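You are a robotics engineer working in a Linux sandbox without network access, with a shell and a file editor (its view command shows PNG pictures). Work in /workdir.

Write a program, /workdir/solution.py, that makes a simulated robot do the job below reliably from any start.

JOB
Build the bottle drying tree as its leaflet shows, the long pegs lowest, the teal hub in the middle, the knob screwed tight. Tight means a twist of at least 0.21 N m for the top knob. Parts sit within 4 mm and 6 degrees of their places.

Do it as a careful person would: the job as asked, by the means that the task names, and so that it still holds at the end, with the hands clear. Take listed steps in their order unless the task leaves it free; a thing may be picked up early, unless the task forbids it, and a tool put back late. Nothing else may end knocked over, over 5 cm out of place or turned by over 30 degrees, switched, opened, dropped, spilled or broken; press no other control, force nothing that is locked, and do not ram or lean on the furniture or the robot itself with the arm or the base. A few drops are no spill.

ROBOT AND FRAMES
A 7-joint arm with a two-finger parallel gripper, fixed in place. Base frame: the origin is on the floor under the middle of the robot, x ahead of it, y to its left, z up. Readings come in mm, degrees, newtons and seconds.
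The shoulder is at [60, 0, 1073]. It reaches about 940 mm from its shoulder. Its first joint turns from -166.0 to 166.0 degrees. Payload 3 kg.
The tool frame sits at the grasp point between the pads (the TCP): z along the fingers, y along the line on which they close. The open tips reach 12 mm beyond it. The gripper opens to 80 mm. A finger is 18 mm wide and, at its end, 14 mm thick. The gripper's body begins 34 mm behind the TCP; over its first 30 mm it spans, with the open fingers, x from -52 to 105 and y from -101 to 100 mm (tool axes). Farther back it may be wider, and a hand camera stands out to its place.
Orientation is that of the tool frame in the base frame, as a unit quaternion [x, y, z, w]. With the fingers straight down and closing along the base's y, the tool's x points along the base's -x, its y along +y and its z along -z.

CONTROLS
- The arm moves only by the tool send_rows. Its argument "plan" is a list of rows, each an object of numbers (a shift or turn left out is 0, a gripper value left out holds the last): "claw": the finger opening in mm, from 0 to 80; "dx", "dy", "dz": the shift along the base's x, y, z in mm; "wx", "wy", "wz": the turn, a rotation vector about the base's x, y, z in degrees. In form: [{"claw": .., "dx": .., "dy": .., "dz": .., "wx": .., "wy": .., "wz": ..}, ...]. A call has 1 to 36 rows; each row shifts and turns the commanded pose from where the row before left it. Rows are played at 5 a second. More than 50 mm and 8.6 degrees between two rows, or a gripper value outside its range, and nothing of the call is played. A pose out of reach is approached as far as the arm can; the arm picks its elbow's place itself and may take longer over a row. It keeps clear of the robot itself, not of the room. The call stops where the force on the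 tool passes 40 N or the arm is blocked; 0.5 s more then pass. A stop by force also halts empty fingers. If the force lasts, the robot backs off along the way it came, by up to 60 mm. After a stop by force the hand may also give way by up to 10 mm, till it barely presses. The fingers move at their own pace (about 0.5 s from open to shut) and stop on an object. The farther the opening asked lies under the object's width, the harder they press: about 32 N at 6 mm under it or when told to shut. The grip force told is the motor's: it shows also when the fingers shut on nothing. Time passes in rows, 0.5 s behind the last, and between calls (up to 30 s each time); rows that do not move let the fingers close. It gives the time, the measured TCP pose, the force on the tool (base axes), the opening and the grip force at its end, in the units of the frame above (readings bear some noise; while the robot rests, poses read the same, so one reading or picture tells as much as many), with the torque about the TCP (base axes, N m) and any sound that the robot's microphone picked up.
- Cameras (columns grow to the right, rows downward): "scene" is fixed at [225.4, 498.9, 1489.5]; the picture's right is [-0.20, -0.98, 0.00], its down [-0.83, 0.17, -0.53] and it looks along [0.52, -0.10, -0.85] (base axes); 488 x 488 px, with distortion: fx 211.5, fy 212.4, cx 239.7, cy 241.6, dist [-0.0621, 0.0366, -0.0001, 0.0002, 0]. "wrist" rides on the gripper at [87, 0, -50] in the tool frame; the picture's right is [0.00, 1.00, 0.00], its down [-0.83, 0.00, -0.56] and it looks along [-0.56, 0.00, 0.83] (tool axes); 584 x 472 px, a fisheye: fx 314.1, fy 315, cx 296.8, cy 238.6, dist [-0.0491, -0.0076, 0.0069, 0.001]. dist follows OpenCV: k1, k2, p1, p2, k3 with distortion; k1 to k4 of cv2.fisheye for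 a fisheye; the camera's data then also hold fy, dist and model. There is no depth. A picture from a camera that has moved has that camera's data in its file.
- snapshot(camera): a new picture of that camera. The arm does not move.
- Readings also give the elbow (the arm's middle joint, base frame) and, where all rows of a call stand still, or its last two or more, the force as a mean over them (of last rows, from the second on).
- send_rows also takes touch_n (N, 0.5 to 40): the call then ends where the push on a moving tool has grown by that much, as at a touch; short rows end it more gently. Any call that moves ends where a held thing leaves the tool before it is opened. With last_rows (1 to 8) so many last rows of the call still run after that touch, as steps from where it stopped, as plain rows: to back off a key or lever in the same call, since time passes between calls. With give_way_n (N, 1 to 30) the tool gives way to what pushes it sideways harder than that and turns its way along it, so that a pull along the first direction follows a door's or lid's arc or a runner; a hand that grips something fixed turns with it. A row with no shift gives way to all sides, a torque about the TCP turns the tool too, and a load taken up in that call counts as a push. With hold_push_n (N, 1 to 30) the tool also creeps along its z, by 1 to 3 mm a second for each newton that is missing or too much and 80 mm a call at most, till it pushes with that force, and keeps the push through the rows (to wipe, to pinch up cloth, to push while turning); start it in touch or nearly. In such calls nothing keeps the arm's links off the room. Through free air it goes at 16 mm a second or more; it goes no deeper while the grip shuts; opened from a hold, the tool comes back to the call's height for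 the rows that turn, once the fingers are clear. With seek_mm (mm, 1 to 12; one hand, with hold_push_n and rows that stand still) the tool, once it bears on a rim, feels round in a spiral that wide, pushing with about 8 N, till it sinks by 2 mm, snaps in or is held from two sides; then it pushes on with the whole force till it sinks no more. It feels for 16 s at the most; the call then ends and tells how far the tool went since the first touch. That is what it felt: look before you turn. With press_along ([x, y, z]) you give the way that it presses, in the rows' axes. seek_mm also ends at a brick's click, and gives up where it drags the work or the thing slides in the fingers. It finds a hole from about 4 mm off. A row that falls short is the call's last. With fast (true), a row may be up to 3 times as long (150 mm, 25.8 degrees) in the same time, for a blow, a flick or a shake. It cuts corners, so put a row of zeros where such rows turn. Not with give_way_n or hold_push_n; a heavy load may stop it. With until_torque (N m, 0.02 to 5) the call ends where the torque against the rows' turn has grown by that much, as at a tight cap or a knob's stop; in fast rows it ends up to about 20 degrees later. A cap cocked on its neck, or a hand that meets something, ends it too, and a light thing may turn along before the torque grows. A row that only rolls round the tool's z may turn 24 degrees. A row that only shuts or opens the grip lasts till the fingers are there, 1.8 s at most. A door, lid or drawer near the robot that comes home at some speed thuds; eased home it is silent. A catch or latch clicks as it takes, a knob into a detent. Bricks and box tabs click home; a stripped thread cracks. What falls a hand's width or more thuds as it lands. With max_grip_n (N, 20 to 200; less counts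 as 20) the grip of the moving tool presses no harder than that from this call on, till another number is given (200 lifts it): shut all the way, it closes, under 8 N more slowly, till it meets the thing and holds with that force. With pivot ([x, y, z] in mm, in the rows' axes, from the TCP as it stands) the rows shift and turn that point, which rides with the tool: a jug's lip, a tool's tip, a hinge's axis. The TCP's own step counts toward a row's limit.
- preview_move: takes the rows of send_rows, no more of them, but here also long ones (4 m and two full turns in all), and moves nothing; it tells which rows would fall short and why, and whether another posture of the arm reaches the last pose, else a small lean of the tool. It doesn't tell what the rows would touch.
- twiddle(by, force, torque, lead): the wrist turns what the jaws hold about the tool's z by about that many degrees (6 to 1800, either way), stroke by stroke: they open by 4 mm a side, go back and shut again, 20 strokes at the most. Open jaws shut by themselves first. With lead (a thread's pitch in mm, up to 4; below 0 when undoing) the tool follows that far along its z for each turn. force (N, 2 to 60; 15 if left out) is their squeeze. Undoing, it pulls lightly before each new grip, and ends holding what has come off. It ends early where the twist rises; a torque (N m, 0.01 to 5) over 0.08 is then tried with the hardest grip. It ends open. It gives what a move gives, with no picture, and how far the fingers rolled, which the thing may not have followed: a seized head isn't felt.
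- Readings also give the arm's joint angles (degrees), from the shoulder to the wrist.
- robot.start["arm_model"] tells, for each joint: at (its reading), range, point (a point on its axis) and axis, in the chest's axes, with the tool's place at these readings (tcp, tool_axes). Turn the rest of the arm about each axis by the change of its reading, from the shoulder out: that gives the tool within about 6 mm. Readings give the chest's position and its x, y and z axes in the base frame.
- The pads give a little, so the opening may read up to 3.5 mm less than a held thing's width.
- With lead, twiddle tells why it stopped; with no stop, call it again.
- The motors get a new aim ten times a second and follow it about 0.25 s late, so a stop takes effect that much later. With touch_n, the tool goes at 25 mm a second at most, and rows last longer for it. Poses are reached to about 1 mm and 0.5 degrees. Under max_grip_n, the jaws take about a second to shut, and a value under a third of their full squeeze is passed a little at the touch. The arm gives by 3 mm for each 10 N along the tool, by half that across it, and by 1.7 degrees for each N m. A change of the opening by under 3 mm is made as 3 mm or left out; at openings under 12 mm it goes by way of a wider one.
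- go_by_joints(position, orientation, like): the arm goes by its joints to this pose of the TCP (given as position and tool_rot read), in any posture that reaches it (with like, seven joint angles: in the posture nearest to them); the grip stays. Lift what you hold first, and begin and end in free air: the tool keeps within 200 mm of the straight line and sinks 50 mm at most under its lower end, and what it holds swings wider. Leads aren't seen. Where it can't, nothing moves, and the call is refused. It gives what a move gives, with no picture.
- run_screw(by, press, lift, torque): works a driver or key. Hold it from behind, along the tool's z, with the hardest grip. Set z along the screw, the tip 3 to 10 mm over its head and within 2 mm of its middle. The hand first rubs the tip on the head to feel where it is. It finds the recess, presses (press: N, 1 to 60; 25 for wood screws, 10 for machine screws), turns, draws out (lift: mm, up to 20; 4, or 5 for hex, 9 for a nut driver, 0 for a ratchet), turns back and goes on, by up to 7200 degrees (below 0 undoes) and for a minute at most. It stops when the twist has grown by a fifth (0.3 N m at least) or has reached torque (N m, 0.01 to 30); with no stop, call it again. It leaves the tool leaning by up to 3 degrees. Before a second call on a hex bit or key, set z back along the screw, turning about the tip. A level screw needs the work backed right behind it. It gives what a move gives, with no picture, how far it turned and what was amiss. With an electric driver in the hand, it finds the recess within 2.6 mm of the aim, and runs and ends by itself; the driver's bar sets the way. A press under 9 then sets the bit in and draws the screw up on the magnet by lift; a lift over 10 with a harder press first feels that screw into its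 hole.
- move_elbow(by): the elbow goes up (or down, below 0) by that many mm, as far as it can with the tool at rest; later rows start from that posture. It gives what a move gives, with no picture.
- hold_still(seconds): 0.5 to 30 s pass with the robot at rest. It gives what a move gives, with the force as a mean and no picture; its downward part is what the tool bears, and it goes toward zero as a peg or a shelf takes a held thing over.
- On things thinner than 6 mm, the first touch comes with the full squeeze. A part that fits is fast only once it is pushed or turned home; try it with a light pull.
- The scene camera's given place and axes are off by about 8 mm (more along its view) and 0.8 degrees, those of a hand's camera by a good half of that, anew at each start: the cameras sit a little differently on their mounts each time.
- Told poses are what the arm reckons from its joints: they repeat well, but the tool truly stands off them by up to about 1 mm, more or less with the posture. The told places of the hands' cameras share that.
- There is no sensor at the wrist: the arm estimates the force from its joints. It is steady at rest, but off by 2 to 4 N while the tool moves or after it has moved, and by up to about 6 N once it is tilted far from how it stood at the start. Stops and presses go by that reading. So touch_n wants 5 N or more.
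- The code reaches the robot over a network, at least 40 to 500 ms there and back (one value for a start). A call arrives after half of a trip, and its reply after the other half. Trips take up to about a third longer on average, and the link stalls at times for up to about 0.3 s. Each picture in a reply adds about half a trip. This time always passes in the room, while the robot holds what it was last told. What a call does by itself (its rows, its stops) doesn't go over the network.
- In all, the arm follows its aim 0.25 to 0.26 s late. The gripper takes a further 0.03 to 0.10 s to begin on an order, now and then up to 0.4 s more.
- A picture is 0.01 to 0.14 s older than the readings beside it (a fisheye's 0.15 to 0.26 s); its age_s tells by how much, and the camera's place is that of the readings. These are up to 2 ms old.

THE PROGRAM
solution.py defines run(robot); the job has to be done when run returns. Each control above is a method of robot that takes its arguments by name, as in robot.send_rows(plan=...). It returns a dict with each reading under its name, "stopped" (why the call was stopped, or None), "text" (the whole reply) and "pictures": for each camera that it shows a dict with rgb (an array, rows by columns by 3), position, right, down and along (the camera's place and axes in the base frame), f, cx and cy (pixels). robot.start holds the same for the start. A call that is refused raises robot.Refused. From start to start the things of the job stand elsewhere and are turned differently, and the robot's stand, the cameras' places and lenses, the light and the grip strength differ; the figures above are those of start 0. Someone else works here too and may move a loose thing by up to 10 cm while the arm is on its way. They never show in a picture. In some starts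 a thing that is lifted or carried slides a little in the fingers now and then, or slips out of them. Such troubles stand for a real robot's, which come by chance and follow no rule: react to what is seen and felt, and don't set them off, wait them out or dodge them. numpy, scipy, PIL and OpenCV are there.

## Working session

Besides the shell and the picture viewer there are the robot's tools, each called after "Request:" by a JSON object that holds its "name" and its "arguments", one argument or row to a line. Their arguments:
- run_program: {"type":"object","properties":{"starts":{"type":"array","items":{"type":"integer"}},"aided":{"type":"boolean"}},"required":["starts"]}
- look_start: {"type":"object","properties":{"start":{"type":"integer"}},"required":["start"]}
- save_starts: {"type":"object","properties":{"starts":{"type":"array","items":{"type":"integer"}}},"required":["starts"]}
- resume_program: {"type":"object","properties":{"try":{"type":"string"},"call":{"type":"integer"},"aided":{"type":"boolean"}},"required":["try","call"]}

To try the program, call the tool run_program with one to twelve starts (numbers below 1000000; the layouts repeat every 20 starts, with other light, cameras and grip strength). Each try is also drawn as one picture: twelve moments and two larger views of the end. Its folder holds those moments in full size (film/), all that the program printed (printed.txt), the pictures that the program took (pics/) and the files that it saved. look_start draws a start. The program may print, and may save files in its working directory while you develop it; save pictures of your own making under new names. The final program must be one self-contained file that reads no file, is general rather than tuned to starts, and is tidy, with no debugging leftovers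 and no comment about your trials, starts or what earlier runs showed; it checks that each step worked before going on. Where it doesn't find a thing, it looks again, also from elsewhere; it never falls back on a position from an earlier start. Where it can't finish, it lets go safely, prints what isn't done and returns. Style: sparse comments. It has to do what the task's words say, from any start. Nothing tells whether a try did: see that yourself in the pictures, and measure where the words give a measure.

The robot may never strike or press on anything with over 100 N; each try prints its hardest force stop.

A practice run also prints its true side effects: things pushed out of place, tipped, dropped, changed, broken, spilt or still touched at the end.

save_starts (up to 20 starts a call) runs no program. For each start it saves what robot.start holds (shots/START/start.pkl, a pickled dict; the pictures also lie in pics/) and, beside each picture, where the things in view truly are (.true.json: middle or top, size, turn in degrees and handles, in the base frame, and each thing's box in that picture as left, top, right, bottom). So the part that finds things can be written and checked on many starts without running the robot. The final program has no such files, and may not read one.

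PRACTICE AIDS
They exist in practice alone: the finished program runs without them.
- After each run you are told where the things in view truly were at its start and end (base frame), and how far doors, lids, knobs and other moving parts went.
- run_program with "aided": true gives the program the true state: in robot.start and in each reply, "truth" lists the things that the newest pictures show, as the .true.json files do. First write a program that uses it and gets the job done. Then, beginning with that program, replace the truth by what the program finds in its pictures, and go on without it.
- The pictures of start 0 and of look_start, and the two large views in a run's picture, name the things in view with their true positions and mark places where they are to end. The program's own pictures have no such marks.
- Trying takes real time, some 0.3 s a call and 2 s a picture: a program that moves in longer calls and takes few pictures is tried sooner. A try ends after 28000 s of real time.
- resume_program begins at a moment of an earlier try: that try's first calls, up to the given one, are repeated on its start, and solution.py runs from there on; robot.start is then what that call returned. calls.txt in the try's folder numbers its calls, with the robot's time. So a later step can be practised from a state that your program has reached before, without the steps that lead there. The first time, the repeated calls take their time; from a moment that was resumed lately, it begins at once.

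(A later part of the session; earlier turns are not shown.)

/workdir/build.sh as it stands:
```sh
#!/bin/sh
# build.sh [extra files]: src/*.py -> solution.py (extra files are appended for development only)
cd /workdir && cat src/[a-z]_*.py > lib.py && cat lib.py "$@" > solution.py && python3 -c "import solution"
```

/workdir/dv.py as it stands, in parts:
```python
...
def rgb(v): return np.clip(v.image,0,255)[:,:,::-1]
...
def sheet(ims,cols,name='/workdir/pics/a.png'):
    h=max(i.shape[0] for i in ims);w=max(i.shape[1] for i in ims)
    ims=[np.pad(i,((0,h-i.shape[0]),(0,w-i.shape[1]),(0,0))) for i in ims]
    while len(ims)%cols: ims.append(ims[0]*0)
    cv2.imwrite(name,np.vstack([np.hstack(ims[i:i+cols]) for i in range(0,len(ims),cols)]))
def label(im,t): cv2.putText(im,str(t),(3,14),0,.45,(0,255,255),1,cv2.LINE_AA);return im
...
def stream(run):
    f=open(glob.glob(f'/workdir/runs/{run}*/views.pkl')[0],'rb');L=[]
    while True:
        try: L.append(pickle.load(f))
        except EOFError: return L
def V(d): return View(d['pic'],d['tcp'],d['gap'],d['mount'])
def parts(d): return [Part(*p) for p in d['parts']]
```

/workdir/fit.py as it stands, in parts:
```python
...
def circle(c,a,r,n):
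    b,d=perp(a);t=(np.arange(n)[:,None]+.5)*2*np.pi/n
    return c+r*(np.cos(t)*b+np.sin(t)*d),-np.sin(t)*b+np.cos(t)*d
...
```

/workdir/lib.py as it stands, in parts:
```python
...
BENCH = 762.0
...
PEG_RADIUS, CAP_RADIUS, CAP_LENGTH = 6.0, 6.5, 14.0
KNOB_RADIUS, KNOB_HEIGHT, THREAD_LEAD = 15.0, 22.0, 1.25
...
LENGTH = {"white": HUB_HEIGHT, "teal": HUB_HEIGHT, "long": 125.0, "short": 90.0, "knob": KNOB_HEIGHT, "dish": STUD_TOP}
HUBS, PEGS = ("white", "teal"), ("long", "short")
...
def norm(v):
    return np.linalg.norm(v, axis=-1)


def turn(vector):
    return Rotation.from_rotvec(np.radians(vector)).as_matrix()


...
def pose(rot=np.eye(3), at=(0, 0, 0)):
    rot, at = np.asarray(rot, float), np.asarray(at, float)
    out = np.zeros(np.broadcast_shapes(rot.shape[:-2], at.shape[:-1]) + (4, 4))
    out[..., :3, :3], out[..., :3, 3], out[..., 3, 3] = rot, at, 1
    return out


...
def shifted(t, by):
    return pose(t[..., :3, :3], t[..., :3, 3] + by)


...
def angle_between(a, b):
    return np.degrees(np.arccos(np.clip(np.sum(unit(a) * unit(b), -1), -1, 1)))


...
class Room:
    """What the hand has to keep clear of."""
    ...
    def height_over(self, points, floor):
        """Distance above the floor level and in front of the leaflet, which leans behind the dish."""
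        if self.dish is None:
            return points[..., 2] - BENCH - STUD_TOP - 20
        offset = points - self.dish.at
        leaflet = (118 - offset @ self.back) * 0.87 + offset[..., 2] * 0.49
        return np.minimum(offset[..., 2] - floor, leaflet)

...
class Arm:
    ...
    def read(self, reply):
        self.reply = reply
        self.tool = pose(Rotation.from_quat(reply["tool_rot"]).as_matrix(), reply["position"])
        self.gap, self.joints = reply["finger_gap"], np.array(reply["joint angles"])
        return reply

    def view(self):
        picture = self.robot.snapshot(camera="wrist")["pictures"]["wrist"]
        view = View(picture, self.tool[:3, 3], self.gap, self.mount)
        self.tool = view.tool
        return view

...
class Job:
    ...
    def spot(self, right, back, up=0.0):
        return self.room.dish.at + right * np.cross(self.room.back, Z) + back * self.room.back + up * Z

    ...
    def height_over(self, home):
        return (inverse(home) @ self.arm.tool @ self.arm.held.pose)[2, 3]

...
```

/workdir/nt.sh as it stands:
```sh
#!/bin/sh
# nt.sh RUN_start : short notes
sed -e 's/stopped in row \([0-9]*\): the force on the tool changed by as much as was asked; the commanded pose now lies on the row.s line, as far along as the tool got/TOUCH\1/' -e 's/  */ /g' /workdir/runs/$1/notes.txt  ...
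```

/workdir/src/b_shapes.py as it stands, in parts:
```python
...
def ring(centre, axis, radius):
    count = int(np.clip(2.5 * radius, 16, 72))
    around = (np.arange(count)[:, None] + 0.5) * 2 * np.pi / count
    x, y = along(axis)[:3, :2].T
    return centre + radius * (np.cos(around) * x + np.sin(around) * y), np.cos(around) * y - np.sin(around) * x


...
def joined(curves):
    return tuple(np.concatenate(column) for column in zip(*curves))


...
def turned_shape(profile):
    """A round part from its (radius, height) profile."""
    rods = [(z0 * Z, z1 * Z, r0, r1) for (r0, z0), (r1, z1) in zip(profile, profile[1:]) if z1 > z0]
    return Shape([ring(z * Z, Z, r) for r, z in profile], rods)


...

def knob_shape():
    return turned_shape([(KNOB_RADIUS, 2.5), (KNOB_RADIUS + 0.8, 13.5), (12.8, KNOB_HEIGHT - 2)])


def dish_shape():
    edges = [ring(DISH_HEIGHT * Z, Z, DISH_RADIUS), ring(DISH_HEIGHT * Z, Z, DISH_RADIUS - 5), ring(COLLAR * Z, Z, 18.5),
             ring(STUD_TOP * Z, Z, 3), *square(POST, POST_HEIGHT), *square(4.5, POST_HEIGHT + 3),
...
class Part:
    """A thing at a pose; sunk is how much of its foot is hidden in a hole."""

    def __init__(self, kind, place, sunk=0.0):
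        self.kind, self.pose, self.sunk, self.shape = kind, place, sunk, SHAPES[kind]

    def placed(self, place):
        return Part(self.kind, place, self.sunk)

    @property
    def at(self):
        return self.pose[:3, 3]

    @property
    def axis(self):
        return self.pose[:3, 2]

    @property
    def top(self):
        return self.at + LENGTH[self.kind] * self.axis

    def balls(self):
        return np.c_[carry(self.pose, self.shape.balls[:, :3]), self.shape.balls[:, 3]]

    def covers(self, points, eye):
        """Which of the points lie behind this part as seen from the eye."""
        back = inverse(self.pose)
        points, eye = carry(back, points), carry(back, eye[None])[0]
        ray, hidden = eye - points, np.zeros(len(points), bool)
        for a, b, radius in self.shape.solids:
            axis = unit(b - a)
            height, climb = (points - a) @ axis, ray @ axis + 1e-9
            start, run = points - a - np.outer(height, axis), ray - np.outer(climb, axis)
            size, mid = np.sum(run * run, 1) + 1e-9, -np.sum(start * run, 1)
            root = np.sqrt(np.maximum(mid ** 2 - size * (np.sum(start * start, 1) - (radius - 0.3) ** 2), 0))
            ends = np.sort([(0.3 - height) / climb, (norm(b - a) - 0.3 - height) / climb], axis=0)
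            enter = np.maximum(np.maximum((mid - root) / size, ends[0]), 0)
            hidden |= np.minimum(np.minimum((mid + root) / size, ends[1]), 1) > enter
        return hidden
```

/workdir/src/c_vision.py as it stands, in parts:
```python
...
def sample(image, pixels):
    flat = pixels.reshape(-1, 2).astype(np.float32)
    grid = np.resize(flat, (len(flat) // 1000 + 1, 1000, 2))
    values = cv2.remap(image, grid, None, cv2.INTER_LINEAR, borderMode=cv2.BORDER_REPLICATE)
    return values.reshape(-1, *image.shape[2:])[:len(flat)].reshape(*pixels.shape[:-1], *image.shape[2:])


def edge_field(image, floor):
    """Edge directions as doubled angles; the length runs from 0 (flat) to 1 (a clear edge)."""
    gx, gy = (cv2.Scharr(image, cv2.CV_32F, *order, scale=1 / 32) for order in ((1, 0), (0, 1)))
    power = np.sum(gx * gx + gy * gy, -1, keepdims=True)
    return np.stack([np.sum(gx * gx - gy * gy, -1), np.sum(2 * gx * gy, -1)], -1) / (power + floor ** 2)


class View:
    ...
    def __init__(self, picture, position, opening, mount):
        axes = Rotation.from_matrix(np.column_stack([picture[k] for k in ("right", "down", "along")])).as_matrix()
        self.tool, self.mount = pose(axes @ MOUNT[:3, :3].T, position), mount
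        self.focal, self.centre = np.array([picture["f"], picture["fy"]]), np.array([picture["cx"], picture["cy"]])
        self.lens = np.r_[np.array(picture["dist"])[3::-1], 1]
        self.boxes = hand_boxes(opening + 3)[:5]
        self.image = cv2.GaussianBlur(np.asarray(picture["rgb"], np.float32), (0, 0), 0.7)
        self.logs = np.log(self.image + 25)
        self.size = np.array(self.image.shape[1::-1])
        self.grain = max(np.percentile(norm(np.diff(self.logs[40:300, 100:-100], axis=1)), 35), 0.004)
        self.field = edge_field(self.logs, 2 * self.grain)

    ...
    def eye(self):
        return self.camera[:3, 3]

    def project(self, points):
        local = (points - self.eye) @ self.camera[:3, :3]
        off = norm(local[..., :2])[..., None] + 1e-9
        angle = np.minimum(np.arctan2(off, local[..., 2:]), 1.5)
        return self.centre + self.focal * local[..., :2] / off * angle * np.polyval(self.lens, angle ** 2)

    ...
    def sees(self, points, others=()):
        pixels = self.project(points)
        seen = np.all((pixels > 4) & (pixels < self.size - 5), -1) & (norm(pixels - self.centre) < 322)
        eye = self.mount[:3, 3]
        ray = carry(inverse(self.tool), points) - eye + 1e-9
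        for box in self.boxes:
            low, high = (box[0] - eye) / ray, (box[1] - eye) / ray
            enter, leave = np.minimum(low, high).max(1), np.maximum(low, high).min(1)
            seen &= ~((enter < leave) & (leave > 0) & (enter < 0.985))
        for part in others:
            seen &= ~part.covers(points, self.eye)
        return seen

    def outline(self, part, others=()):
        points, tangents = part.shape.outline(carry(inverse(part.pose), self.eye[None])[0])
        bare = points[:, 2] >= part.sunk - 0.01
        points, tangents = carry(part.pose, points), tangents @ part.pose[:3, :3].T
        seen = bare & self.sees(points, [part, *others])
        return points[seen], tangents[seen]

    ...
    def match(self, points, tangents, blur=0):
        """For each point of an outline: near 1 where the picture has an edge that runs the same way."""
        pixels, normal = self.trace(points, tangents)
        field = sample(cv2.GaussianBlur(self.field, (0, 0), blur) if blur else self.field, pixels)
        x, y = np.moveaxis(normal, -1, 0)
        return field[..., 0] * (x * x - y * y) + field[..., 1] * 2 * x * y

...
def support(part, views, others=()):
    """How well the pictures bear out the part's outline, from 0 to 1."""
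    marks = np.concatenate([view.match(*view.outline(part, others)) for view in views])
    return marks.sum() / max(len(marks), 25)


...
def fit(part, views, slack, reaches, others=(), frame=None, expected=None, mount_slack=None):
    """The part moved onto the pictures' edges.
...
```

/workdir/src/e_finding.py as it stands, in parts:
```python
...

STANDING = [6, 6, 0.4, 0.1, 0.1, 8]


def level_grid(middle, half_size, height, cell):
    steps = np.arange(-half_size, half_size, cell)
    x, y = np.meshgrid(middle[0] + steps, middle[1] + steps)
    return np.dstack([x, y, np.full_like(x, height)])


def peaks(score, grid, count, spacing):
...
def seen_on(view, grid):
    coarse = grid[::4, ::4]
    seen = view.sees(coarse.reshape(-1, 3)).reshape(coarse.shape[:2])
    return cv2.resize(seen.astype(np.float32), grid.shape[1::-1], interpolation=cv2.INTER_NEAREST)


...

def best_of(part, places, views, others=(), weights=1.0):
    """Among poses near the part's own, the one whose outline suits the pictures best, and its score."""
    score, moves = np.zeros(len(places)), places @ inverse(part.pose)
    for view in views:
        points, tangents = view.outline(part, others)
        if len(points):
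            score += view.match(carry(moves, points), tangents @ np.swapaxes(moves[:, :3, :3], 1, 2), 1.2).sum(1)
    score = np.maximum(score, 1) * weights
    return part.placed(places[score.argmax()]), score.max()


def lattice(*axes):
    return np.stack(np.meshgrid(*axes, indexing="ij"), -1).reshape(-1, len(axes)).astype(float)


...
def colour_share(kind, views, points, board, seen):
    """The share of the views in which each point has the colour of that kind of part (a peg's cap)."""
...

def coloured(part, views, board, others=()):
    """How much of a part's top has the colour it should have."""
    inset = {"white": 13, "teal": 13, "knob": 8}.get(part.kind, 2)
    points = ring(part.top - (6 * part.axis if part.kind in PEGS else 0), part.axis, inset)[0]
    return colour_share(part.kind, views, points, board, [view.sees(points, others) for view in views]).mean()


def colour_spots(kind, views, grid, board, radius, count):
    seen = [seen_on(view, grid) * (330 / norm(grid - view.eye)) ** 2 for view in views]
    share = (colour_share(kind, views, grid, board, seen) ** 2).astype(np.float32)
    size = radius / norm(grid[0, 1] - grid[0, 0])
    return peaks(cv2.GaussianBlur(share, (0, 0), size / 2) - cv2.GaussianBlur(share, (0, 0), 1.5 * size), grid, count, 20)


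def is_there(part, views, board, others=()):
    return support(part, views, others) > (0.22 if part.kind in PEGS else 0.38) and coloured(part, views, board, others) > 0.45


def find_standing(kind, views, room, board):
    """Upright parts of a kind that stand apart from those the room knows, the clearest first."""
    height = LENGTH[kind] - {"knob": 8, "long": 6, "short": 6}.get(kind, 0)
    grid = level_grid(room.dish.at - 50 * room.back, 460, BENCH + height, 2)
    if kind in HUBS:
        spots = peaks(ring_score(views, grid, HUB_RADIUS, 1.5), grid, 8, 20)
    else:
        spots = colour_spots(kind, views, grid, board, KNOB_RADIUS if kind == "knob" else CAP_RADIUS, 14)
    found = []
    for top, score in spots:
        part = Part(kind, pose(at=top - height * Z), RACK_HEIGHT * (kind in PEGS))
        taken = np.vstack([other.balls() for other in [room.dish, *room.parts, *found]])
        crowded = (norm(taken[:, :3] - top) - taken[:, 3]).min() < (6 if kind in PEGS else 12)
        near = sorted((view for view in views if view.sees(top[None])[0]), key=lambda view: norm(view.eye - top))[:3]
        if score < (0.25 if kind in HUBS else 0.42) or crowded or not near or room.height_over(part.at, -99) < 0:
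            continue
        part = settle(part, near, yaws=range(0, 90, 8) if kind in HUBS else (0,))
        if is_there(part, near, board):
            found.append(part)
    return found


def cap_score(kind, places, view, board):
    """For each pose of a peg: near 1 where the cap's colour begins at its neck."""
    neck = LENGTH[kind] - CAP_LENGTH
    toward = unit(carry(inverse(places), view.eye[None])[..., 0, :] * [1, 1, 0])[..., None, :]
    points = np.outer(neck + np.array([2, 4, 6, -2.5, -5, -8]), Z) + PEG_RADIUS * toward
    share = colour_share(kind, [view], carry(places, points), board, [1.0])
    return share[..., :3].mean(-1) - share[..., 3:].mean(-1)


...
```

Request:
{"name": "run_program", "arguments": {
  "starts": [53,54,55,56,57],
  "aided": true
}}

```text
start 53: the program ran to its end; ended at 320 s after 152 calls; force stops 0; side effects: none; picture: runs/016_start53/film.png
truly, at the start (base frame, mm): long peg middle [152.0, 675.0, 824.0], turned -45.0 degrees; long peg middle [184.0, 643.0, 824.0], turned -45.0 degrees; long peg middle [184.0, 707.0, 824.0], turned -45.0 degrees; long peg middle [216.0, 675.0, 824.0], turned -45.0 degrees; peg hub middle [311.0, 643.0, 788.0], turned -45.0 degrees; short peg middle [513.0, 244.0, 807.0], turned -45.0 degrees; short peg middle [544.0, 212.0, 807.0], turned -45.0 degrees; short peg middle [544.0, 276.0, 807.0], turned -45.0 degrees; short peg middle [576.0, 244.0, 807.0], turned -45.0 degrees; peg hub middle [451.0, 209.0, 788.0], turned -150.0 degrees; short peg middle [576.0, 308.0, 807.0], turned -45.0 degrees; short peg middle [608.0, 276.0, 807.0], turned -45.0 degrees; short peg middle [608.0, 339.0, 807.0], turned -45.0 degrees; short peg middle [640.0, 308.0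, 807.0], turned -45.0 degrees; peg hub middle [209.0, 527.0, 788.0], turned -45.0 degrees; top knob middle [532.0, 435.0, 773.0], turned -119.0 degrees
truly, at the end (base frame, mm): long peg middle [152.0, 675.0, 824.0], turned -45.0 degrees; long peg middle [338.0, 559.0, 768.0], turned -49.0 degrees; long peg middle [184.0, 707.0, 824.0], turned -45.0 degrees; long peg middle [215.0, 675.0, 824.0], turned -44.0 degrees; peg hub middle [280.0, 563.0, 788.0], turned -55.0 degrees; short peg middle [513.0, 244.0, 807.0], turned -45.0 degrees; short peg middle [544.0, 276.0, 807.0], turned -45.0 degrees; short peg middle [576.0, 244.0, 807.0], turned -45.0 degrees; peg hub middle [452.0, 214.0, 788.0], turned -145.0 degrees; short peg middle [524.0, 474.0, 783.0], turned 8.0 degrees; short peg middle [608.0, 276.0, 807.0], turned -45.0 degrees; short peg middle [596.0, 298.0, 796.0], turned 160.0 degrees; short peg middle [533.0, 362.0, 768.0], turned 91.0 degrees; peg hub middle [381.0, 429.0, 810.0], turned -46.0 degrees; top knob middle [534.0, 438.0, 773.0], turned -121.0 degrees; drip dish middle [421.0, 506.0, 857.0], turned -45.0 degrees

start 54: the program ran to its end; ended at 321 s after 164 calls; force stops 0; side effects: none; picture: runs/016_start54/film.png
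truly, at the start (base frame, mm): long peg middle [152.0, 605.0, 824.0], turned -45.0 degrees; long peg middle [184.0, 573.0, 824.0], turned -45.0 degrees; long peg middle [184.0, 636.0, 824.0], turned -45.0 degrees; long peg middle [215.0, 605.0, 824.0], turned -45.0 degrees; peg hub middle [311.0, 573.0, 788.0], turned -45.0 degrees; short peg middle [513.0, 173.0, 807.0], turned -45.0 degrees; short peg middle [544.0, 142.0, 807.0], turned -45.0 degrees; short peg middle [544.0, 205.0, 807.0], turned -45.0 degrees; short peg middle [576.0, 173.0, 807.0], turned -45.0 degrees; peg hub middle [352.0, 246.0, 788.0], turned 5.0 degrees; short peg middle [576.0, 237.0, 807.0], turned -45.0 degrees; short peg middle [608.0, 205.0, 807.0], turned -45.0 degrees; short peg middle [608.0, 269.0, 807.0], turned -45.0 degrees; short peg middle [640.0, 237.0, 807.0], turned -45.0 degrees; peg hub middle [208.0, 456.0, 788.0], turned -45.0 degrees; top knob middle [587.0, 382.0, 773.0], turned 6.0 degrees
truly, at the end (base frame, mm): long peg middle [299.0, 286.0, 768.0], turned 75.0 degrees; long peg middle [184.0, 573.0, 824.0], turned -45.0 degrees; long peg middle [440.0, 458.0, 780.0], turned 43.0 degrees; long peg middle [215.0, 605.0, 824.0], turned -45.0 degrees; peg hub middle [306.0, 493.0, 794.0], turned -100.0 degrees; short peg middle [544.0, 205.0, 807.0], turned -45.0 degrees; peg hub middle [352.0, 246.0, 788.0], turned 5.0 degrees; short peg middle [605.0, 326.0, 768.0], turned -42.0 degrees; short peg middle [608.0, 205.0, 807.0], turned -45.0 degrees; short peg middle [719.0, 349.0, 756.0], turned -130.0 degrees; short peg middle [501.0, 362.0, 768.0], turned 162.0 degrees; peg hub middle [281.0, 394.0, 788.0], turned -42.0 degrees; top knob middle [587.0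, 382.0, 773.0], turned 6.0 degrees; wet wipe middle [753.0, 419.0, 759.0], its own corners [[747.0, 441.0, 756.0], [756.0, 481.0, 753.0], [753.0, 352.0, 771.0], [766.0, 349.0, 750.0]], 27% lying open; drip dish middle [421.0, 435.0, 857.0], turned -45.0 degrees; drying tree parts board middle [385.0, 400.0, 770.0], turned -45.0 degrees

start 55: the program ran to its end; ended at 307 s after 154 calls; force stops 0; side effects: none; picture: runs/016_start55/film.png
truly, at the start (base frame, mm): long peg middle [222.0, 746.0, 824.0], turned -45.0 degrees; long peg middle [254.0, 714.0, 824.0], turned -45.0 degrees; long peg middle [254.0, 778.0, 824.0], turned -45.0 degrees; long peg middle [286.0, 746.0, 824.0], turned -45.0 degrees; peg hub middle [382.0, 714.0, 788.0], turned -45.0 degrees; short peg middle [583.0, 315.0, 807.0], turned -45.0 degrees; short peg middle [615.0, 283.0, 807.0], turned -45.0 degrees; short peg middle [615.0, 347.0, 807.0], turned -45.0 degrees; short peg middle [647.0, 315.0, 807.0], turned -45.0 degrees; peg hub middle [479.0, 320.0, 788.0], turned -91.0 degrees; short peg middle [647.0, 379.0, 807.0], turned -45.0 degrees; short peg middle [679.0, 347.0, 807.0], turned -45.0 degrees; short peg middle [679.0, 410.0, 807.0], turned -45.0 degrees; short peg middle [710.0, 379.0, 807.0], turned -45.0 degrees; peg hub middle [251.0, 538.0, 788.0], turned 81.0 degrees; top knob middle [652.0, 499.0, 773.0], turned -71.0 degrees
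truly, at the end (base frame, mm): long peg middle [414.0, 648.0, 768.0], turned 135.0 degrees; long peg middle [302.0, 605.0, 768.0], turned -144.0 degrees; long peg middle [254.0, 778.0, 824.0], turned -45.0 degrees; long peg middle [286.0, 746.0, 824.0], turned -45.0 degrees; peg hub middle [335.0, 804.0, 788.0], turned -48.0 degrees; short peg middle [583.0, 315.0, 807.0], turned -45.0 degrees; short peg middle [611.0, 427.0, 768.0], turned -59.0 degrees; short peg middle [615.0, 347.0, 807.0], turned -45.0 degrees; short peg middle [647.0, 315.0, 807.0], turned -45.0 degrees; peg hub middle [411.0, 397.0, 788.0], turned -115.0 degrees; short peg middle [647.0, 379.0, 807.0], turned -45.0 degrees; short peg middle [679.0, 347.0, 807.0], turned -45.0 degrees; short peg middle [626.0, 538.0, 768.0], turned -174.0 degrees; short peg middle [786.0, 335.0, 768.0], turned -173.0 degrees; peg hub middle [335.0, 515.0, 794.0], turned 98.0 degrees; top knob middle [653.0, 500.0, 773.0], turned -71.0 degrees

start 56: the program ran to its end; ended at 318 s after 162 calls; force stops 0; side effects: none; picture: runs/016_start56/film.png
truly, at the start (base frame, mm): long peg middle [222.0, 675.0, 824.0], turned -45.0 degrees; long peg middle [254.0, 644.0, 824.0], turned -45.0 degrees; long peg middle [254.0, 707.0, 824.0], turned -45.0 degrees; long peg middle [286.0, 675.0, 824.0], turned -45.0 degrees; peg hub middle [382.0, 644.0, 788.0], turned -45.0 degrees; short peg middle [583.0, 244.0, 807.0], turned -45.0 degrees; short peg middle [615.0, 212.0, 807.0], turned -45.0 degrees; short peg middle [615.0, 276.0, 807.0], turned -45.0 degrees; short peg middle [647.0, 244.0, 807.0], turned -45.0 degrees; peg hub middle [482.0, 260.0, 788.0], turned -108.0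 degrees; short peg middle [647.0, 308.0, 807.0], turned -45.0 degrees; short peg middle [679.0, 276.0, 807.0], turned -45.0 degrees; short peg middle [679.0, 340.0, 807.0], turned -45.0 degrees; short peg middle [711.0, 308.0, 807.0], turned -45.0 degrees; peg hub middle [279.0, 527.0, 788.0], turned -45.0 degrees; top knob middle [625.0, 400.0, 773.0], turned 87.0 degrees
truly, at the end (base frame, mm): long peg middle [326.0, 480.0, 768.0], turned 23.0 degrees; long peg middle [254.0, 644.0, 824.0], turned -45.0 degrees; long peg middle [254.0, 707.0, 824.0], turned -45.0 degrees; long peg middle [286.0, 675.0, 824.0], turned -45.0 degrees; peg hub middle [376.0, 447.0, 794.0], turned -42.0 degrees; short peg middle [545.0, 464.0, 787.0], turned -127.0 degrees; short peg middle [350.0, 410.0, 768.0], turned -38.0 degrees; short peg middle [615.0, 276.0, 807.0], turned -45.0 degrees; short peg middle [536.0, 353.0, 768.0], turned 159.0 degrees; peg hub middle [391.0, 387.0, 788.0], turned 96.0 degrees; short peg middle [647.0, 308.0, 807.0], turned -45.0 degrees; short peg middle [679.0, 276.0, 807.0], turned -45.0 degrees; short peg middle [679.0, 340.0, 807.0], turned -45.0 degrees; short peg middle [711.0, 308.0, 807.0], turned -45.0 degrees; peg hub middle [256.0, 448.0, 788.0], turned -44.0 degrees; top knob middle [576.0, 366.0, 773.0], turned 86.0 degrees

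start 57: the program ran to its end; ended at 332 s after 153 calls; force stops 0; side effects: none; picture: runs/016_start57/film.png
truly, at the start (base frame, mm): long peg middle [258.0, 640.0, 824.0], turned -45.0 degrees; long peg middle [290.0, 608.0, 824.0], turned -45.0 degrees; long peg middle [290.0, 672.0, 824.0], turned -45.0 degrees; long peg middle [321.0, 640.0, 824.0], turned -45.0 degrees; peg hub middle [417.0, 608.0, 788.0], turned -45.0 degrees; short peg middle [619.0, 209.0, 807.0], turned -45.0 degrees; short peg middle [650.0, 177.0, 807.0], turned -45.0 degrees; short peg middle [650.0, 241.0, 807.0], turned -45.0 degrees; short peg middle [682.0, 209.0, 807.0], turned -45.0 degrees; peg hub middle [466.0, 321.0, 788.0], turned 150.0 degrees; short peg middle [682.0, 273.0, 807.0], turned -45.0 degrees; short peg middle [714.0, 241.0, 807.0], turned -45.0 degrees; short peg middle [714.0, 304.0, 807.0], turned -45.0 degrees; short peg middle [746.0, 273.0, 807.0], turned -45.0 degrees; peg hub middle [300.0, 458.0, 788.0], turned 169.0 degrees; top knob middle [680.0, 432.0, 773.0], turned 67.0 degrees
truly, at the end (base frame, mm): long peg middle [514.0, 529.0, 787.0], turned 72.0 degrees; long peg middle [290.0, 608.0, 824.0], turned -45.0 degrees; long peg middle [414.0, 471.0, 784.0], turned 148.0 degrees; long peg middle [321.0, 640.0, 824.0], turned -45.0 degrees; peg hub middle [354.0, 501.0, 788.0], turned -42.0 degrees; short peg middle [650.0, 241.0, 807.0], turned -45.0 degrees; peg hub middle [466.0, 318.0, 788.0], turned 150.0 degrees; short peg middle [682.0, 272.0, 807.0], turned -45.0 degrees; short peg middle [670.0, 375.0, 768.0], turned 27.0 degrees; short peg middle [563.0, 379.0, 768.0], turned 111.0 degrees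; peg hub middle [329.0, 402.0, 788.0], turned 4.0 degrees; top knob middle [568.0, 467.0, 785.0], turned 79.0 degrees; drip dish middle [527.0, 470.0, 857.0], turned -45.0 degrees; drying tree parts board middle [491.0, 435.0, 770.0], turned -45.0 degrees; drying tree leaflet middle [651.0, 651.0, 883.0], turned -45.0 degrees; wet wipe middle [859.0, 455.0, 759.0], its own corners [[854.0, 476.0, 756.0], [862.0, 517.0, 753.0], [857.0, 387.0, 772.0], [872.0, 384.0, 750.0]], 27% lying open
```

```bash
cd /workdir && for s in 53 54 55 56 57; do echo == $s; ./nt.sh 016_start$s | grep -E "thing |TROUBLE|close" | grep -v '!' | cut -d' ' -f4- | tr '\n' ';'; echo; done; python3 - <<'E'
from dv import *
ims=[]
for s in (53,54,55,56,57):
    L=stream(f'016_start{s}');n=[int(l.split()[2][1:]) for l in open(f'runs/016_start{s}/notes.txt') if 'close' in l][0]
    ims.append(label(rgb(V(L[n-2])).astype('uint8').copy(),s))
ims.append(rgb(V(L[n])).astype('uint8').copy())
sheet(ims,3)
E
```

```text
== 53
v20 TROUBLE something is in the way to the knob;v21 TROUBLE something is in the way to the teal hub;v29 close;v29 thing long peg [338. 559. 768.] 90 -49.00;v32 thing peg hub [280. 563. 788.] 0 -55.00;v35 thing peg hub [452. 214. 788.] 0 -145.00;v38 thing short peg [524. 474. 783.] 111 8.00;v41 thing short peg [596. 298. 796.] 89 160.00;v44 thing short peg [533. 362. 768.] 90 91.00;v47 thing peg hub [381. 429. 810.] 0 -46.00;v50 thing top knob [534. 438. 773.] 0 -121.00;
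== 54
v20 TROUBLE something is in the way to the knob;v21 TROUBLE something is in the way to the teal hub;v29 close;v29 thing long peg [299. 286. 768.] 89 75.00;v32 thing long peg [440. 458. 780.] 90 43.00;v35 thing peg hub [306. 493. 794.] 64 -100.00;v38 thing peg hub [352. 246. 788.] 0 5.00;v41 thing short peg [605. 326. 768.] 90 -42.00;v44 thing short peg [719. 349. 756.] 90 -130.00;v47 thing short peg [501. 362. 768.] 90 162.00;v50 thing peg hub [281. 394. 788.] 0 -42.00;v53 thing top knob [587. 382. 773.] 0 6.00;
== 55
v20 TROUBLE something is in the way to the knob;v25 TROUBLE the white hub is no longer where it was;v29 close;v29 thing long peg [414. 648. 768.] 90 135.00;v32 thing long peg [302. 605. 768.] 90 -144.00;v35 thing peg hub [335. 804. 788.] 0 -48.00;v38 thing short peg [611. 427. 768.] 90 -59.00;v41 thing peg hub [411. 397. 788.] 0 -115.00;v44 thing short peg [626. 538. 768.] 90 -174.00;v47 thing short peg [786. 335. 768.] 90 -173.00;v50 thing peg hub [335. 515. 794.] 64 98.00;v53 thing top knob [653. 500. 773.] 0 -71.00;
== 56
v31 close;v31 thing long peg [326. 480. 768.] 90 23.00;v34 thing peg hub [376. 447. 794.] 64 -42.00;v37 thing short peg [545. 464. 787.] 100 -127.00;v40 thing short peg [350. 410. 768.] 90 -38.00;v43 thing short peg [536. 353. 768.] 90 159.00;v46 thing peg hub [391. 387. 788.] 0 96.00;v49 thing peg hub [256. 448. 788.] 0 -44.00;v52 thing top knob [576. 366. 773.] 0 86.00;
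== 57
v22 TROUBLE something is in the way to the teal hub;v30 close;v30 thing long peg [514. 529. 787.] 96 72.00;v33 thing long peg [414. 471. 784.] 105 148.00;v36 thing peg hub [354. 501. 788.] 0 -42.00;v39 thing peg hub [466. 318. 788.] 0 150.00;v42 thing short peg [670. 375. 768.] 90 27.00;v45 thing short peg [563. 379. 768.] 90 111.00;v48 thing peg hub [329. 402. 788.] 0 4.00;v51 thing top knob [568. 467. 785.] 0 79.00;
```

View /workdir/pics/a.png

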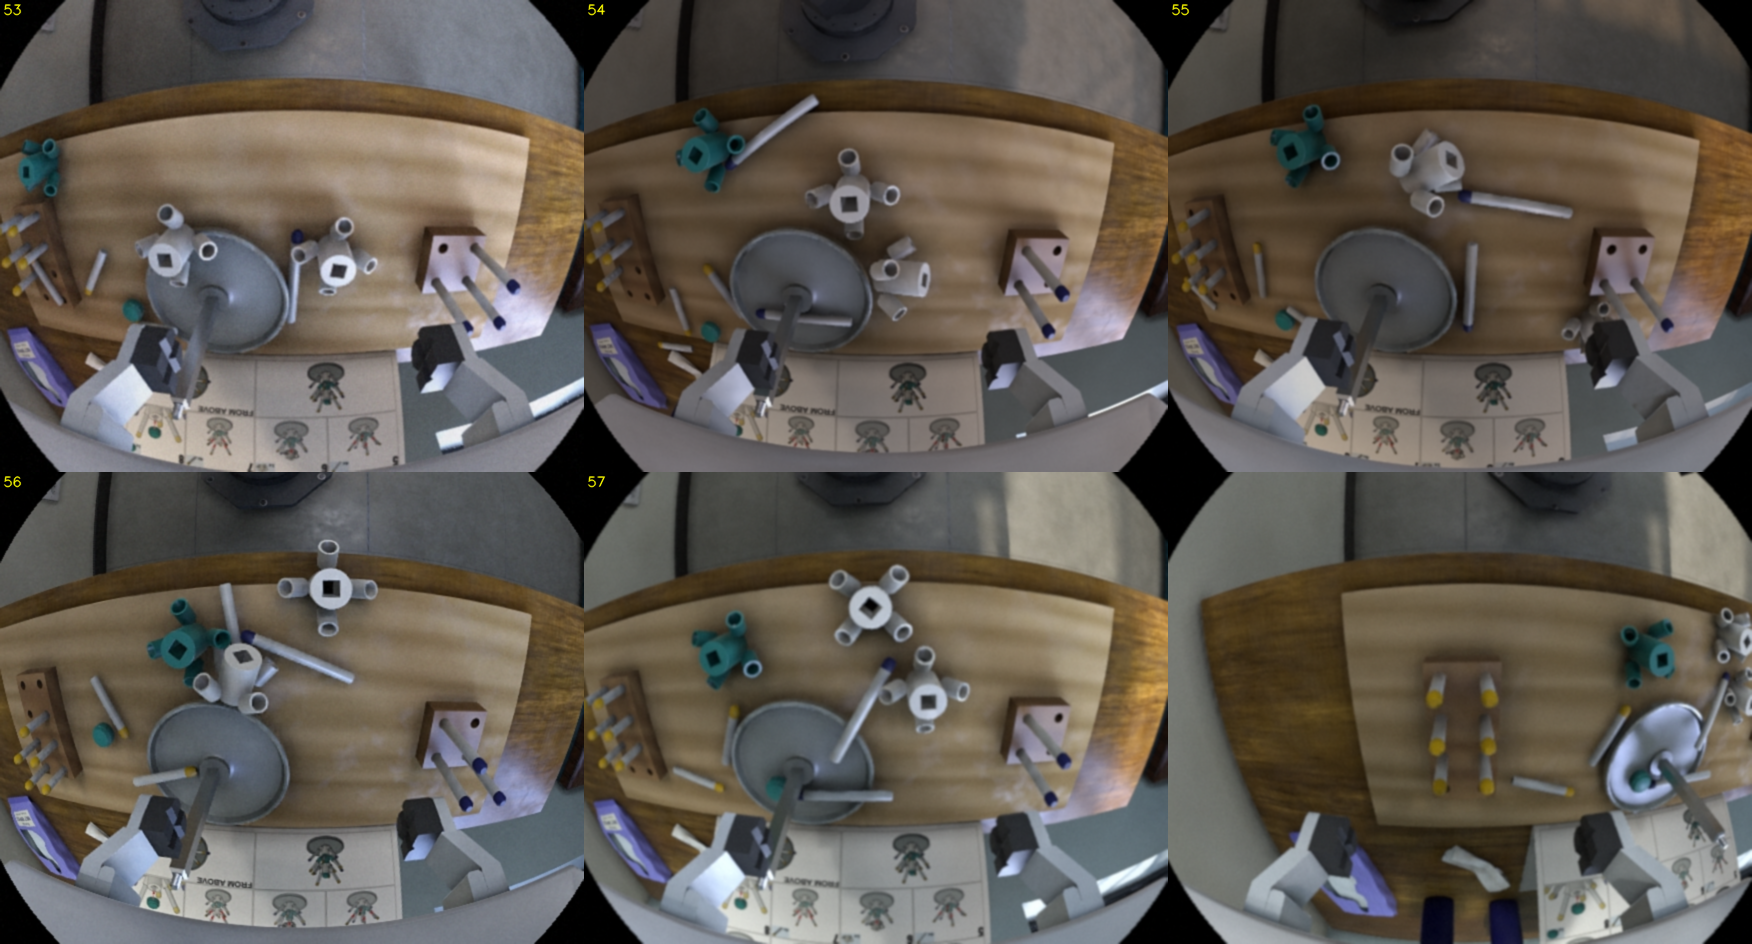

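```bash
cd /workdir && for s in 53 54 55 57; do echo == $s; ./nt.sh 016_start$s | grep -B3 "in the way" | grep -v hand; done; python3 - <<'E'
from dv import *
ims=[]
for s,i in ((53,20),(53,21),(54,20),(54,21),(55,20),(57,22)):
    d=stream(f'016_start{s}')[i];v=V(d);print(s,i,d['gap'],v.tool[:3,3],v.tool[:3,2])
    ims.append(label(cv2.resize(rgb(v).astype('uint8')[100:420,120:470].copy(),None,fx=1.3,fy=1.3),s))
sheet(ims,3)
E
```

```text
== 53
 136 130 v19 dropped short [476.7 562.9 926. ]
 144 138 v20 ! TOUCH12 [] [-0.8 1.1 3.7] [535.4 438.9 796.5] 52.20
 146 140 v20 TROUBLE something is in the way to the knob
 158 154 v21 ! TOUCH12 [] [-0.7 0.2 3.5] [451.5 206.1 811.4] 58.20
 160 156 v21 TROUBLE something is in the way to the teal hub
== 54
 132 131 v19 ! None ['heard: thud'] [-0.2 0.3 -0.9] [561. 336.7 923.8] 23.90
 132 131 v19 dropped short [561. 336.7 923.8]
 139 140 v20 ! TOUCH13 [] [-0.7 1.3 1.4] [587.7 382.5 785.9] 51.70
 141 141 v20 TROUBLE something is in the way to the knob
 147 149 v21 ! TOUCH13 [] [-0.9 0.5 1.1] [353.3 246.6 812. ] 57.80
 149 151 v21 TROUBLE something is in the way to the teal hub
== 55
 130 129 v19 ! None ['heard: thud'] [-0.6 0.7 0.1] [ 660.3 446. 1062.7] 24.10
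 130 129 v19 dropped short [ 660.3 446. 1062.7]
 141 137 v20 ! TOUCH13 [] [-1.9 -0.3 1. ] [653.8 499.7 786.2] 52.10
 142 138 v20 TROUBLE something is in the way to the knob
== 57
 157 155 v21 ! None ['heard: thud'] [-0.6 1.1 0.1] [528.9 470. 980.8] 41.80
 157 155 v21 dropped knob [528.9 470. 980.8]
 166 164 v22 ! TOUCH13 [] [-0.7 -0.1 2. ] [466.1 320.9 810.9] 57.80
 167 166 v22 TROUBLE something is in the way to the teal hub
53 20 52.2 [532.1 434.6 827.3] [ 0. -0. -1.]
53 21 58.2 [442.4 179.5 842.4] [ 0.16  0.59 -0.79]
54 20 51.7 [587.6 383.  827. ] [ 0.  0. -1.]
54 21 57.8 [363.6 259.2 851.7] [-0.22 -0.26 -0.94]
55 20 52.1 [652.  501.  825.8] [-0. -0. -1.]
57 22 57.8 [482.2 324.  851.7] [-0.34 -0.09 -0.94]
```

View /workdir/pics/a.png

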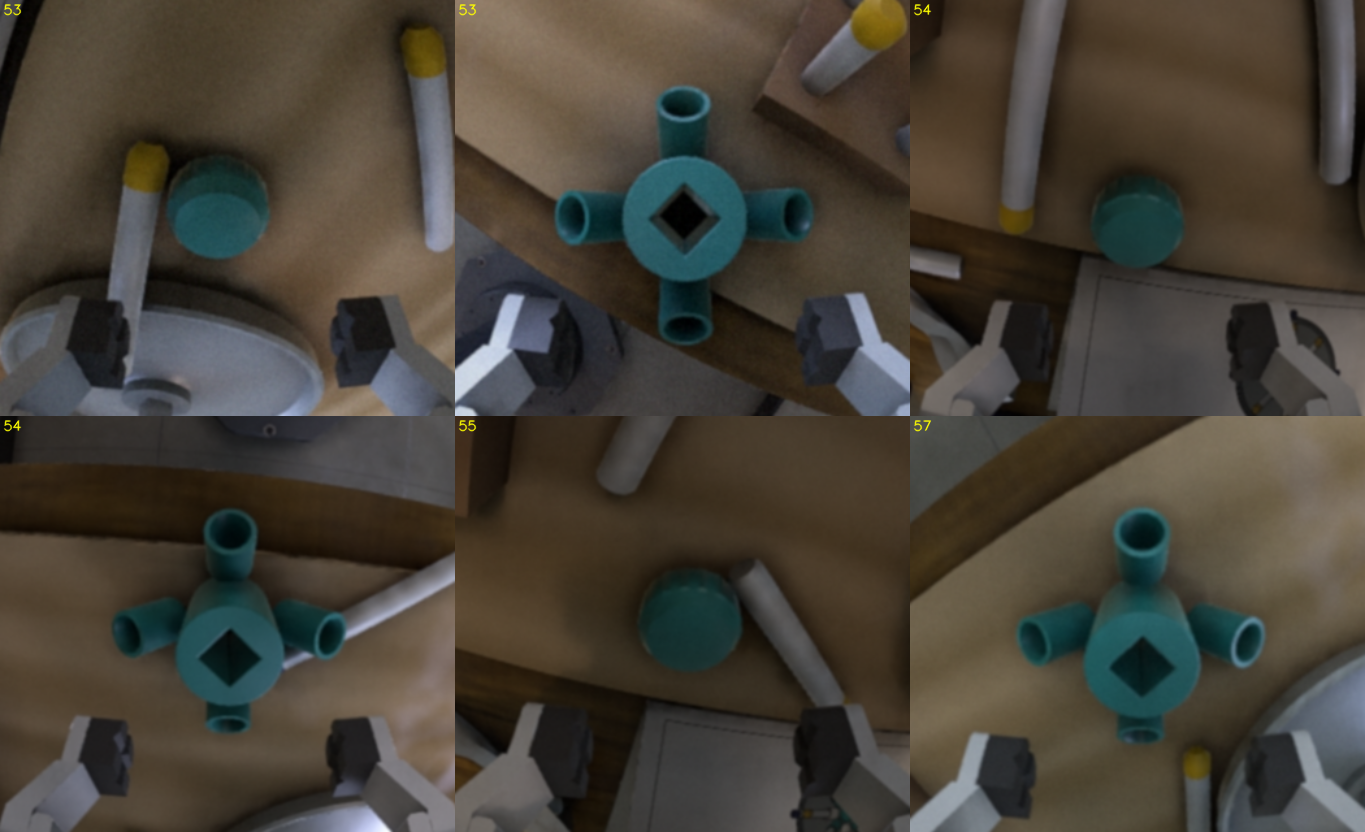

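```bash
cd /workdir && python3 - <<'E'
p='src/b_shapes.py';s=open(p).read()
s=s.replace('''def knob_shape():
    return turned_shape([(KNOB_RADIUS, 2.5), (KNOB_RADIUS + 0.8, 13.5), (12.8, KNOB_HEIGHT - 2)])
''','''def knob_shape():
    shape = turned_shape([(KNOB_RADIUS, 2.8), (KNOB_RADIUS + 0.7, 14), (12.8, KNOB_HEIGHT - 2)])
    shape.edges = joined([ring(2.8 * Z, Z, KNOB_RADIUS), ring(2.8 * Z, Z, 4.5), ring((KNOB_HEIGHT - 2) * Z, Z, 12.8)])
    shape.balls = np.array([[0, 0, KNOB_HEIGHT / 2, KNOB_RADIUS + 1]])
    return shape
''')
s=s.replace('''    def covers(self, points, eye):
        """Which of the points lie behind this part as seen from the eye."""''','''    def covers(self, points, eye, margin):
        """Which of the points lie behind this part, grown by the margin, as seen from the eye."""''')
s=s.replace("(radius - 0.3) ** 2","(radius + margin) ** 2").replace("np.sort([(0.3 - height) / climb, (norm(b - a) - 0.3 - height) / climb], axis=0)","np.sort([(-margin - height) / climb, (norm(b - a) + margin - height) / climb], axis=0)")
s=s.replace('''    def balls(self):
        return np.c_[carry''','''    @property
    def middle(self):
        return (self.at + self.top) / 2

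    @property
    def tilt(self):
        return angle_between(self.axis, Z)

    def balls(self):
        return np.c_[carry''')
open(p,'w').write(s)

p='src/c_vision.py';s=open(p).read()
s=s.replace("self.field = edge_field(self.logs, 2 * self.grain)","self.fields = {0: edge_field(self.logs, 2 * self.grain)}")
s=s.replace("seen &= ~part.covers(points, self.eye)\n        return seen\n",'''seen &= ~part.covers(points, self.eye, 1.0)
        return seen

    def mask(self, balls):
        """A picture that is 0 where the balls show and 1 elsewhere."""
        mask = np.ones(self.image.shape[:2], np.float32)
        sizes = 1.15 * self.focal[0] * (balls[:, 3] + 3) / norm(balls[:, :3] - self.eye)
        for pixel, size in zip(self.project(balls[:, :3]).astype(int).tolist(), sizes):
            cv2.circle(mask, pixel, int(size), 0, -1)
        return mask
''')
s=s.replace("seen = bare & self.sees(points, [part, *others])","seen = bare & self.sees(points, others) & ~part.covers(points, self.eye, -0.3)")
s=s.replace('''        field = sample(cv2.GaussianBlur(self.field, (0, 0), blur) if blur else self.field, pixels)
''','''        if blur not in self.fields:
            self.fields[blur] = cv2.GaussianBlur(self.fields[0], (0, 0), blur)
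        field = sample(self.fields[blur], pixels)
''')
open(p,'w').write(s)

p='src/e_finding.py';s=open(p).read()
s=s.replace("def best_of(part, places, views, others=(), weights=1.0):","def best_of(part, places, views, others=(), weights=1.0, blur=1.2):").replace("1, 2), 1.2).sum(1)","1, 2), blur).sum(1)")
a=s.index('def coloured');b=s.index('def is_there')
s=s[:a]+'''def coloured(part, views, board, others=()):
    """How much of a part (of a peg: its cap) has the colour it should have."""
    below, radius = {"white": (9, 11), "teal": (9, 11), "knob": (11, 8)}.get(part.kind, (8, 2.5))
    points = np.vstack([ring(part.top - below * part.axis, axis, radius)[0] for axis in (X, Y, Z)])
    return colour_share(part.kind, views, points, board, [view.sees(points, others) for view in views]).mean()


def colour_spots(kind, views, grid, board, count, masks=None):
    """Places of a level grid where the views agree on a patch of that kind's colour and size."""
    seen = [seen_on(view, grid) * np.minimum(330 / norm(grid - view.eye), 1.2) ** 2 for view in views]
    if masks:
        seen = [counts * sample(mask, view.project(grid)) for counts, mask, view in zip(seen, masks, views)]
    share = (colour_share(kind, views, grid, board, seen) ** 2).astype(np.float32)
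    if masks:
        share *= 1 - 0.6 / (1 + 2 * sum(counts > 0.2 for counts in seen) ** 2)
    size = {"white": 24, "teal": 24, "knob": KNOB_RADIUS}.get(kind, CAP_RADIUS) / norm(grid[0, 1] - grid[0, 0])
    return peaks(cv2.GaussianBlur(share, (0, 0), size / 2) - cv2.GaussianBlur(share, (0, 0), 1.5 * size), grid, count, 20)


'''+s[b:]
s=s.replace("colour_spots(kind, views, grid, board, KNOB_RADIUS if kind == \"knob\" else CAP_RADIUS, 14)","colour_spots(kind, views, grid, board, 14)")
a=s.index('def cap_score')
s=s[:a]+'''def stray_spots(kind, views, room, board, middle, half_size, heights, cell):
    """Where the kind's colour shows and no known thing accounts for it, the clearest first."""
    balls = np.vstack([part.balls() for part in [room.dish, *room.parts]])
    if kind == "white":
        balls = np.vstack([balls, [[*at, 25] for radius in (25, 60) for at in ring(room.dish.at, Z, radius)[0][::4]]])
    masks, found = [view.mask(balls) for view in views], []
    spots = [spot for height in heights for spot in colour_spots(kind, views, level_grid(middle, half_size, height, cell), board, 4, masks)]
    for at, score in sorted(spots, key=lambda spot: -spot[1] + 0.0008 * abs(spot[0][2] - BENCH)):
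        if score > 0.15 and room.height_over(at, -30) > 8 and all(norm(at - other) > 45 for other in found):
            found.append(at)
    return found


def lying_ways(kind):
    """The ways in which a fallen part may be turned."""
    tilts, step = {"knob": (range(0, 181, 15), 15), "long": (range(15, 180, 15), 15), "short": (range(15, 180, 15), 15)}.get(
        kind, (RESTING[kind], 7.5))
    return [turn(yaw * Z) @ turn(tilt * Y) @ turn(45 * (kind == "white") * Z) for tilt in tilts
            for yaw in np.arange(0, 360 if tilt % 180 else 90 if kind in HUBS else 1, step)]


def find_fallen(kind, mark, views, board, others):
    """The part in any pose, with its colour's middle near the mark, or None."""
    anchor = (LENGTH[kind] - CAP_LENGTH / 2 if kind in PEGS else LENGTH[kind] / 2) * Z
    if kind in PEGS:
        steps = np.arange(-7.5, 8, 2.5)
        changes = pose(turn(lattice(steps, steps, [0])))
    else:
        steps = np.arange(-3, 4) * (4 if kind in HUBS else 1.5)
        changes = pose(at=lattice(steps, steps, steps[1:-1]))
    tries = []
    for rot in lying_ways(kind):
        frame = pose(rot, mark)
        part = Part(kind, frame @ pose(at=-anchor))
        tries.append(best_of(part, frame @ changes @ pose(at=-anchor), views, blur=2.5))
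    results, steps = [], np.arange(-3, 3.1, 1.5)
    for part, _ in sorted(tries, key=lambda pair: -pair[1])[:8]:
        part = best_of(part, shifted(part.pose, lattice(steps, steps, steps)), views, others)[0]
        part = fit(part, views, [4, 4, 4, 6, 6, 6], (6, 5, 4, 3, 2, 2), others, frame=part.pose @ pose(at=anchor))
        results.append((support(part, views, others), part))
    part = max(results, key=lambda result: result[0])[1]
    return part if is_there(part, views, board, others) else None


'''+s[a:]
s=s.replace("STANDING = [6, 6, 0.4, 0.1, 0.1, 8]\n","STANDING = [6, 6, 0.4, 0.1, 0.1, 8]\nRESTING = {\"white\": (0, 64, 127, 180), \"teal\": (0, 64, 127, 180), \"knob\": (0, 90, 180), \"long\": (90,), \"short\": (90,)}\n")
open(p,'w').write(s)
E
./build.sh dev_log.py; cat > t17.py <<'E'
from dv import *
import re
ims=[]
for s in (53,54,55,56,57):
    L=stream(f'016_start{s}');N=open(f'runs/016_start{s}/notes.txt').read().split('\n')
    n=[int(l.split()[2][1:]) for l in N if 'close' in l][0];board=L[n]['board']
    room=Room();P=parts(L[n]);room.dish=P[0];room.parts=P[1:];room.back=L[n]['back']
    wide=[V(d) for d in L[n-3:n+1]];S={}
    for l in N:
        m=re.search(r'v(\d+) thing (.*) \[(.*)\] (\d+) ',l)
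        if not m: continue
        i,name,c,tilt=int(m[1]),m[2],np.array(m[3].split(),float),int(m[4])
        views=[V(d) for d in L[i+1:i+4]]
        kind={'long peg':'long','short peg':'short','top knob':'knob'}.get(name) or ('teal' if coloured(Part('teal',pose(at=c-26*Z)),views,board)>.4 else 'white')
        if kind in HUBS and tilt<5 and c[2]<800 or kind=='knob' and c[2]<780: continue
        t=time.time()
        if kind not in S: S[kind]=stray_spots(kind,wide,room,board,room.dish.at-50*room.back,480,BENCH+np.arange(0,190,12),3)
        t1=time.time()-t;t=time.time()
        D=[abs(norm(a-c)-(LENGTH[kind]/2-7)*(kind in PEGS)) for a in S[kind]];r=int(np.argmin(D))
        marks=stray_spots(kind,views,room,board,S[kind][r],45,S[kind][r][2]+np.arange(-30,31,3),1.5)
        f=marks and find_fallen(kind,marks[0],views,board,[room.dish])
        print(s,kind,c,tilt,'rank',r,'of',len(D),'d %.0f'%D[r],'%.0fs %.0fs'%(t1,time.time()-t),f and ((f.middle-c).round(0),'%.0f %.2f %.2f'%(f.tilt,support(f,views,[room.dish]),coloured(f,views,board))),flush=True)
E
python3 t17.py
```

```text
53 long [338. 559. 768.] 90 rank 1 of 12 d 2 2s 2s (array([-0., -0., -0.]), '90 0.48 0.48')
53 short [524. 474. 783.] 111 rank 1 of 24 d 80 1s 2s (array([   8., -112.,  -15.]), '90 0.68 0.90')
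53 short [596. 298. 796.] 89 rank 0 of 24 d 3 0s 2s (array([-1., -0., -0.]), '90 0.61 1.00')
53 short [533. 362. 768.] 90 rank 1 of 24 d 1 0s 2s (array([-1., -0., -0.]), '90 0.68 0.85')
53 white [381. 429. 810.] 0 rank 3 of 16 d 22 1s 4s None
54 long [299. 286. 768.] 89 rank 0 of 19 d 162 1s 0s []
54 long [440. 458. 780.] 90 rank 0 of 19 d 4 0s 2s (array([ 1., -1.,  1.]), '89 0.65 0.67')
54 white [306. 493. 794.] 64 rank 0 of 16 d 14 1s 4s (array([ 1.,  0., -0.]), '63 0.77 1.00')
54 short [605. 326. 768.] 90 rank 1 of 27 d 6 1s 2s (array([ 0., -0., -0.]), '90 0.66 0.98')
54 short [719. 349. 756.] 90 rank 1 of 27 d 48 0s 2s (array([-114.,  -24.,   12.]), '89 0.68 1.00')
54 short [501. 362. 768.] 90 rank 0 of 27 d 2 0s 2s (array([ 1., -1., -0.]), '90 0.64 1.00')
55 long [414. 648. 768.] 90 rank 1 of 14 d 218 1s 0s []
55 long [302. 605. 768.] 90 rank 1 of 14 d 306 0s 0s []
55 short [611. 427. 768.] 90 rank 0 of 25 d 4 1s 2s (array([-0.,  1., -1.]), '90 0.65 0.98')
55 short [626. 538. 768.] 90 rank 1 of 25 d 1 0s 2s (array([ 1.,  0., -1.]), '89 0.70 0.86')
55 short [786. 335. 768.] 90 rank 7 of 25 d 1 0s 2s (array([ 1.,  0., -1.]), '91 0.72 1.00')
55 white [335. 515. 794.] 64 rank 0 of 15 d 9 1s 4s (array([-0.,  0., -1.]), '64 0.78 1.00')
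56 long [326. 480. 768.] 90 rank 1 of 16 d 0 1s 2s (array([-0.,  0., -0.]), '90 0.74 0.89')
56 white [376. 447. 794.] 64 rank 0 of 13 d 8 1s 4s None
56 short [545. 464. 787.] 100 rank 0 of 22 d 2 1s 2s (array([-0.,  1., -0.]), '100 0.69 0.54')
56 short [350. 410. 768.] 90 rank 2 of 22 d 126 0s 2s None
56 short [536. 353. 768.] 90 rank 3 of 22 d 2 0s 2s (array([-0.,  0.,  0.]), '89 0.68 0.60')
57 long [514. 529. 787.] 96 rank 6 of 18 d 1 1s 2s (array([ 0., -0., -1.]), '96 0.74 0.77')
57 long [414. 471. 784.] 105 rank 0 of 18 d 1 0s 2s (array([-0., -1., -1.]), '105 0.71 1.00')
57 short [670. 375. 768.] 90 rank 2 of 25 d 2 1s 2s (array([ 0., -1., -1.]), '90 0.71 0.81')
57 short [563. 379. 768.] 90 rank 0 of 25 d 2 0s 2s (array([ 0., -1., -0.]), '90 0.64 1.00')
57 knob [568. 467. 785.] 0 rank 0 of 16 d 7 1s 3s (array([-1.,  0., -1.]), '4 0.76 0.87')
```

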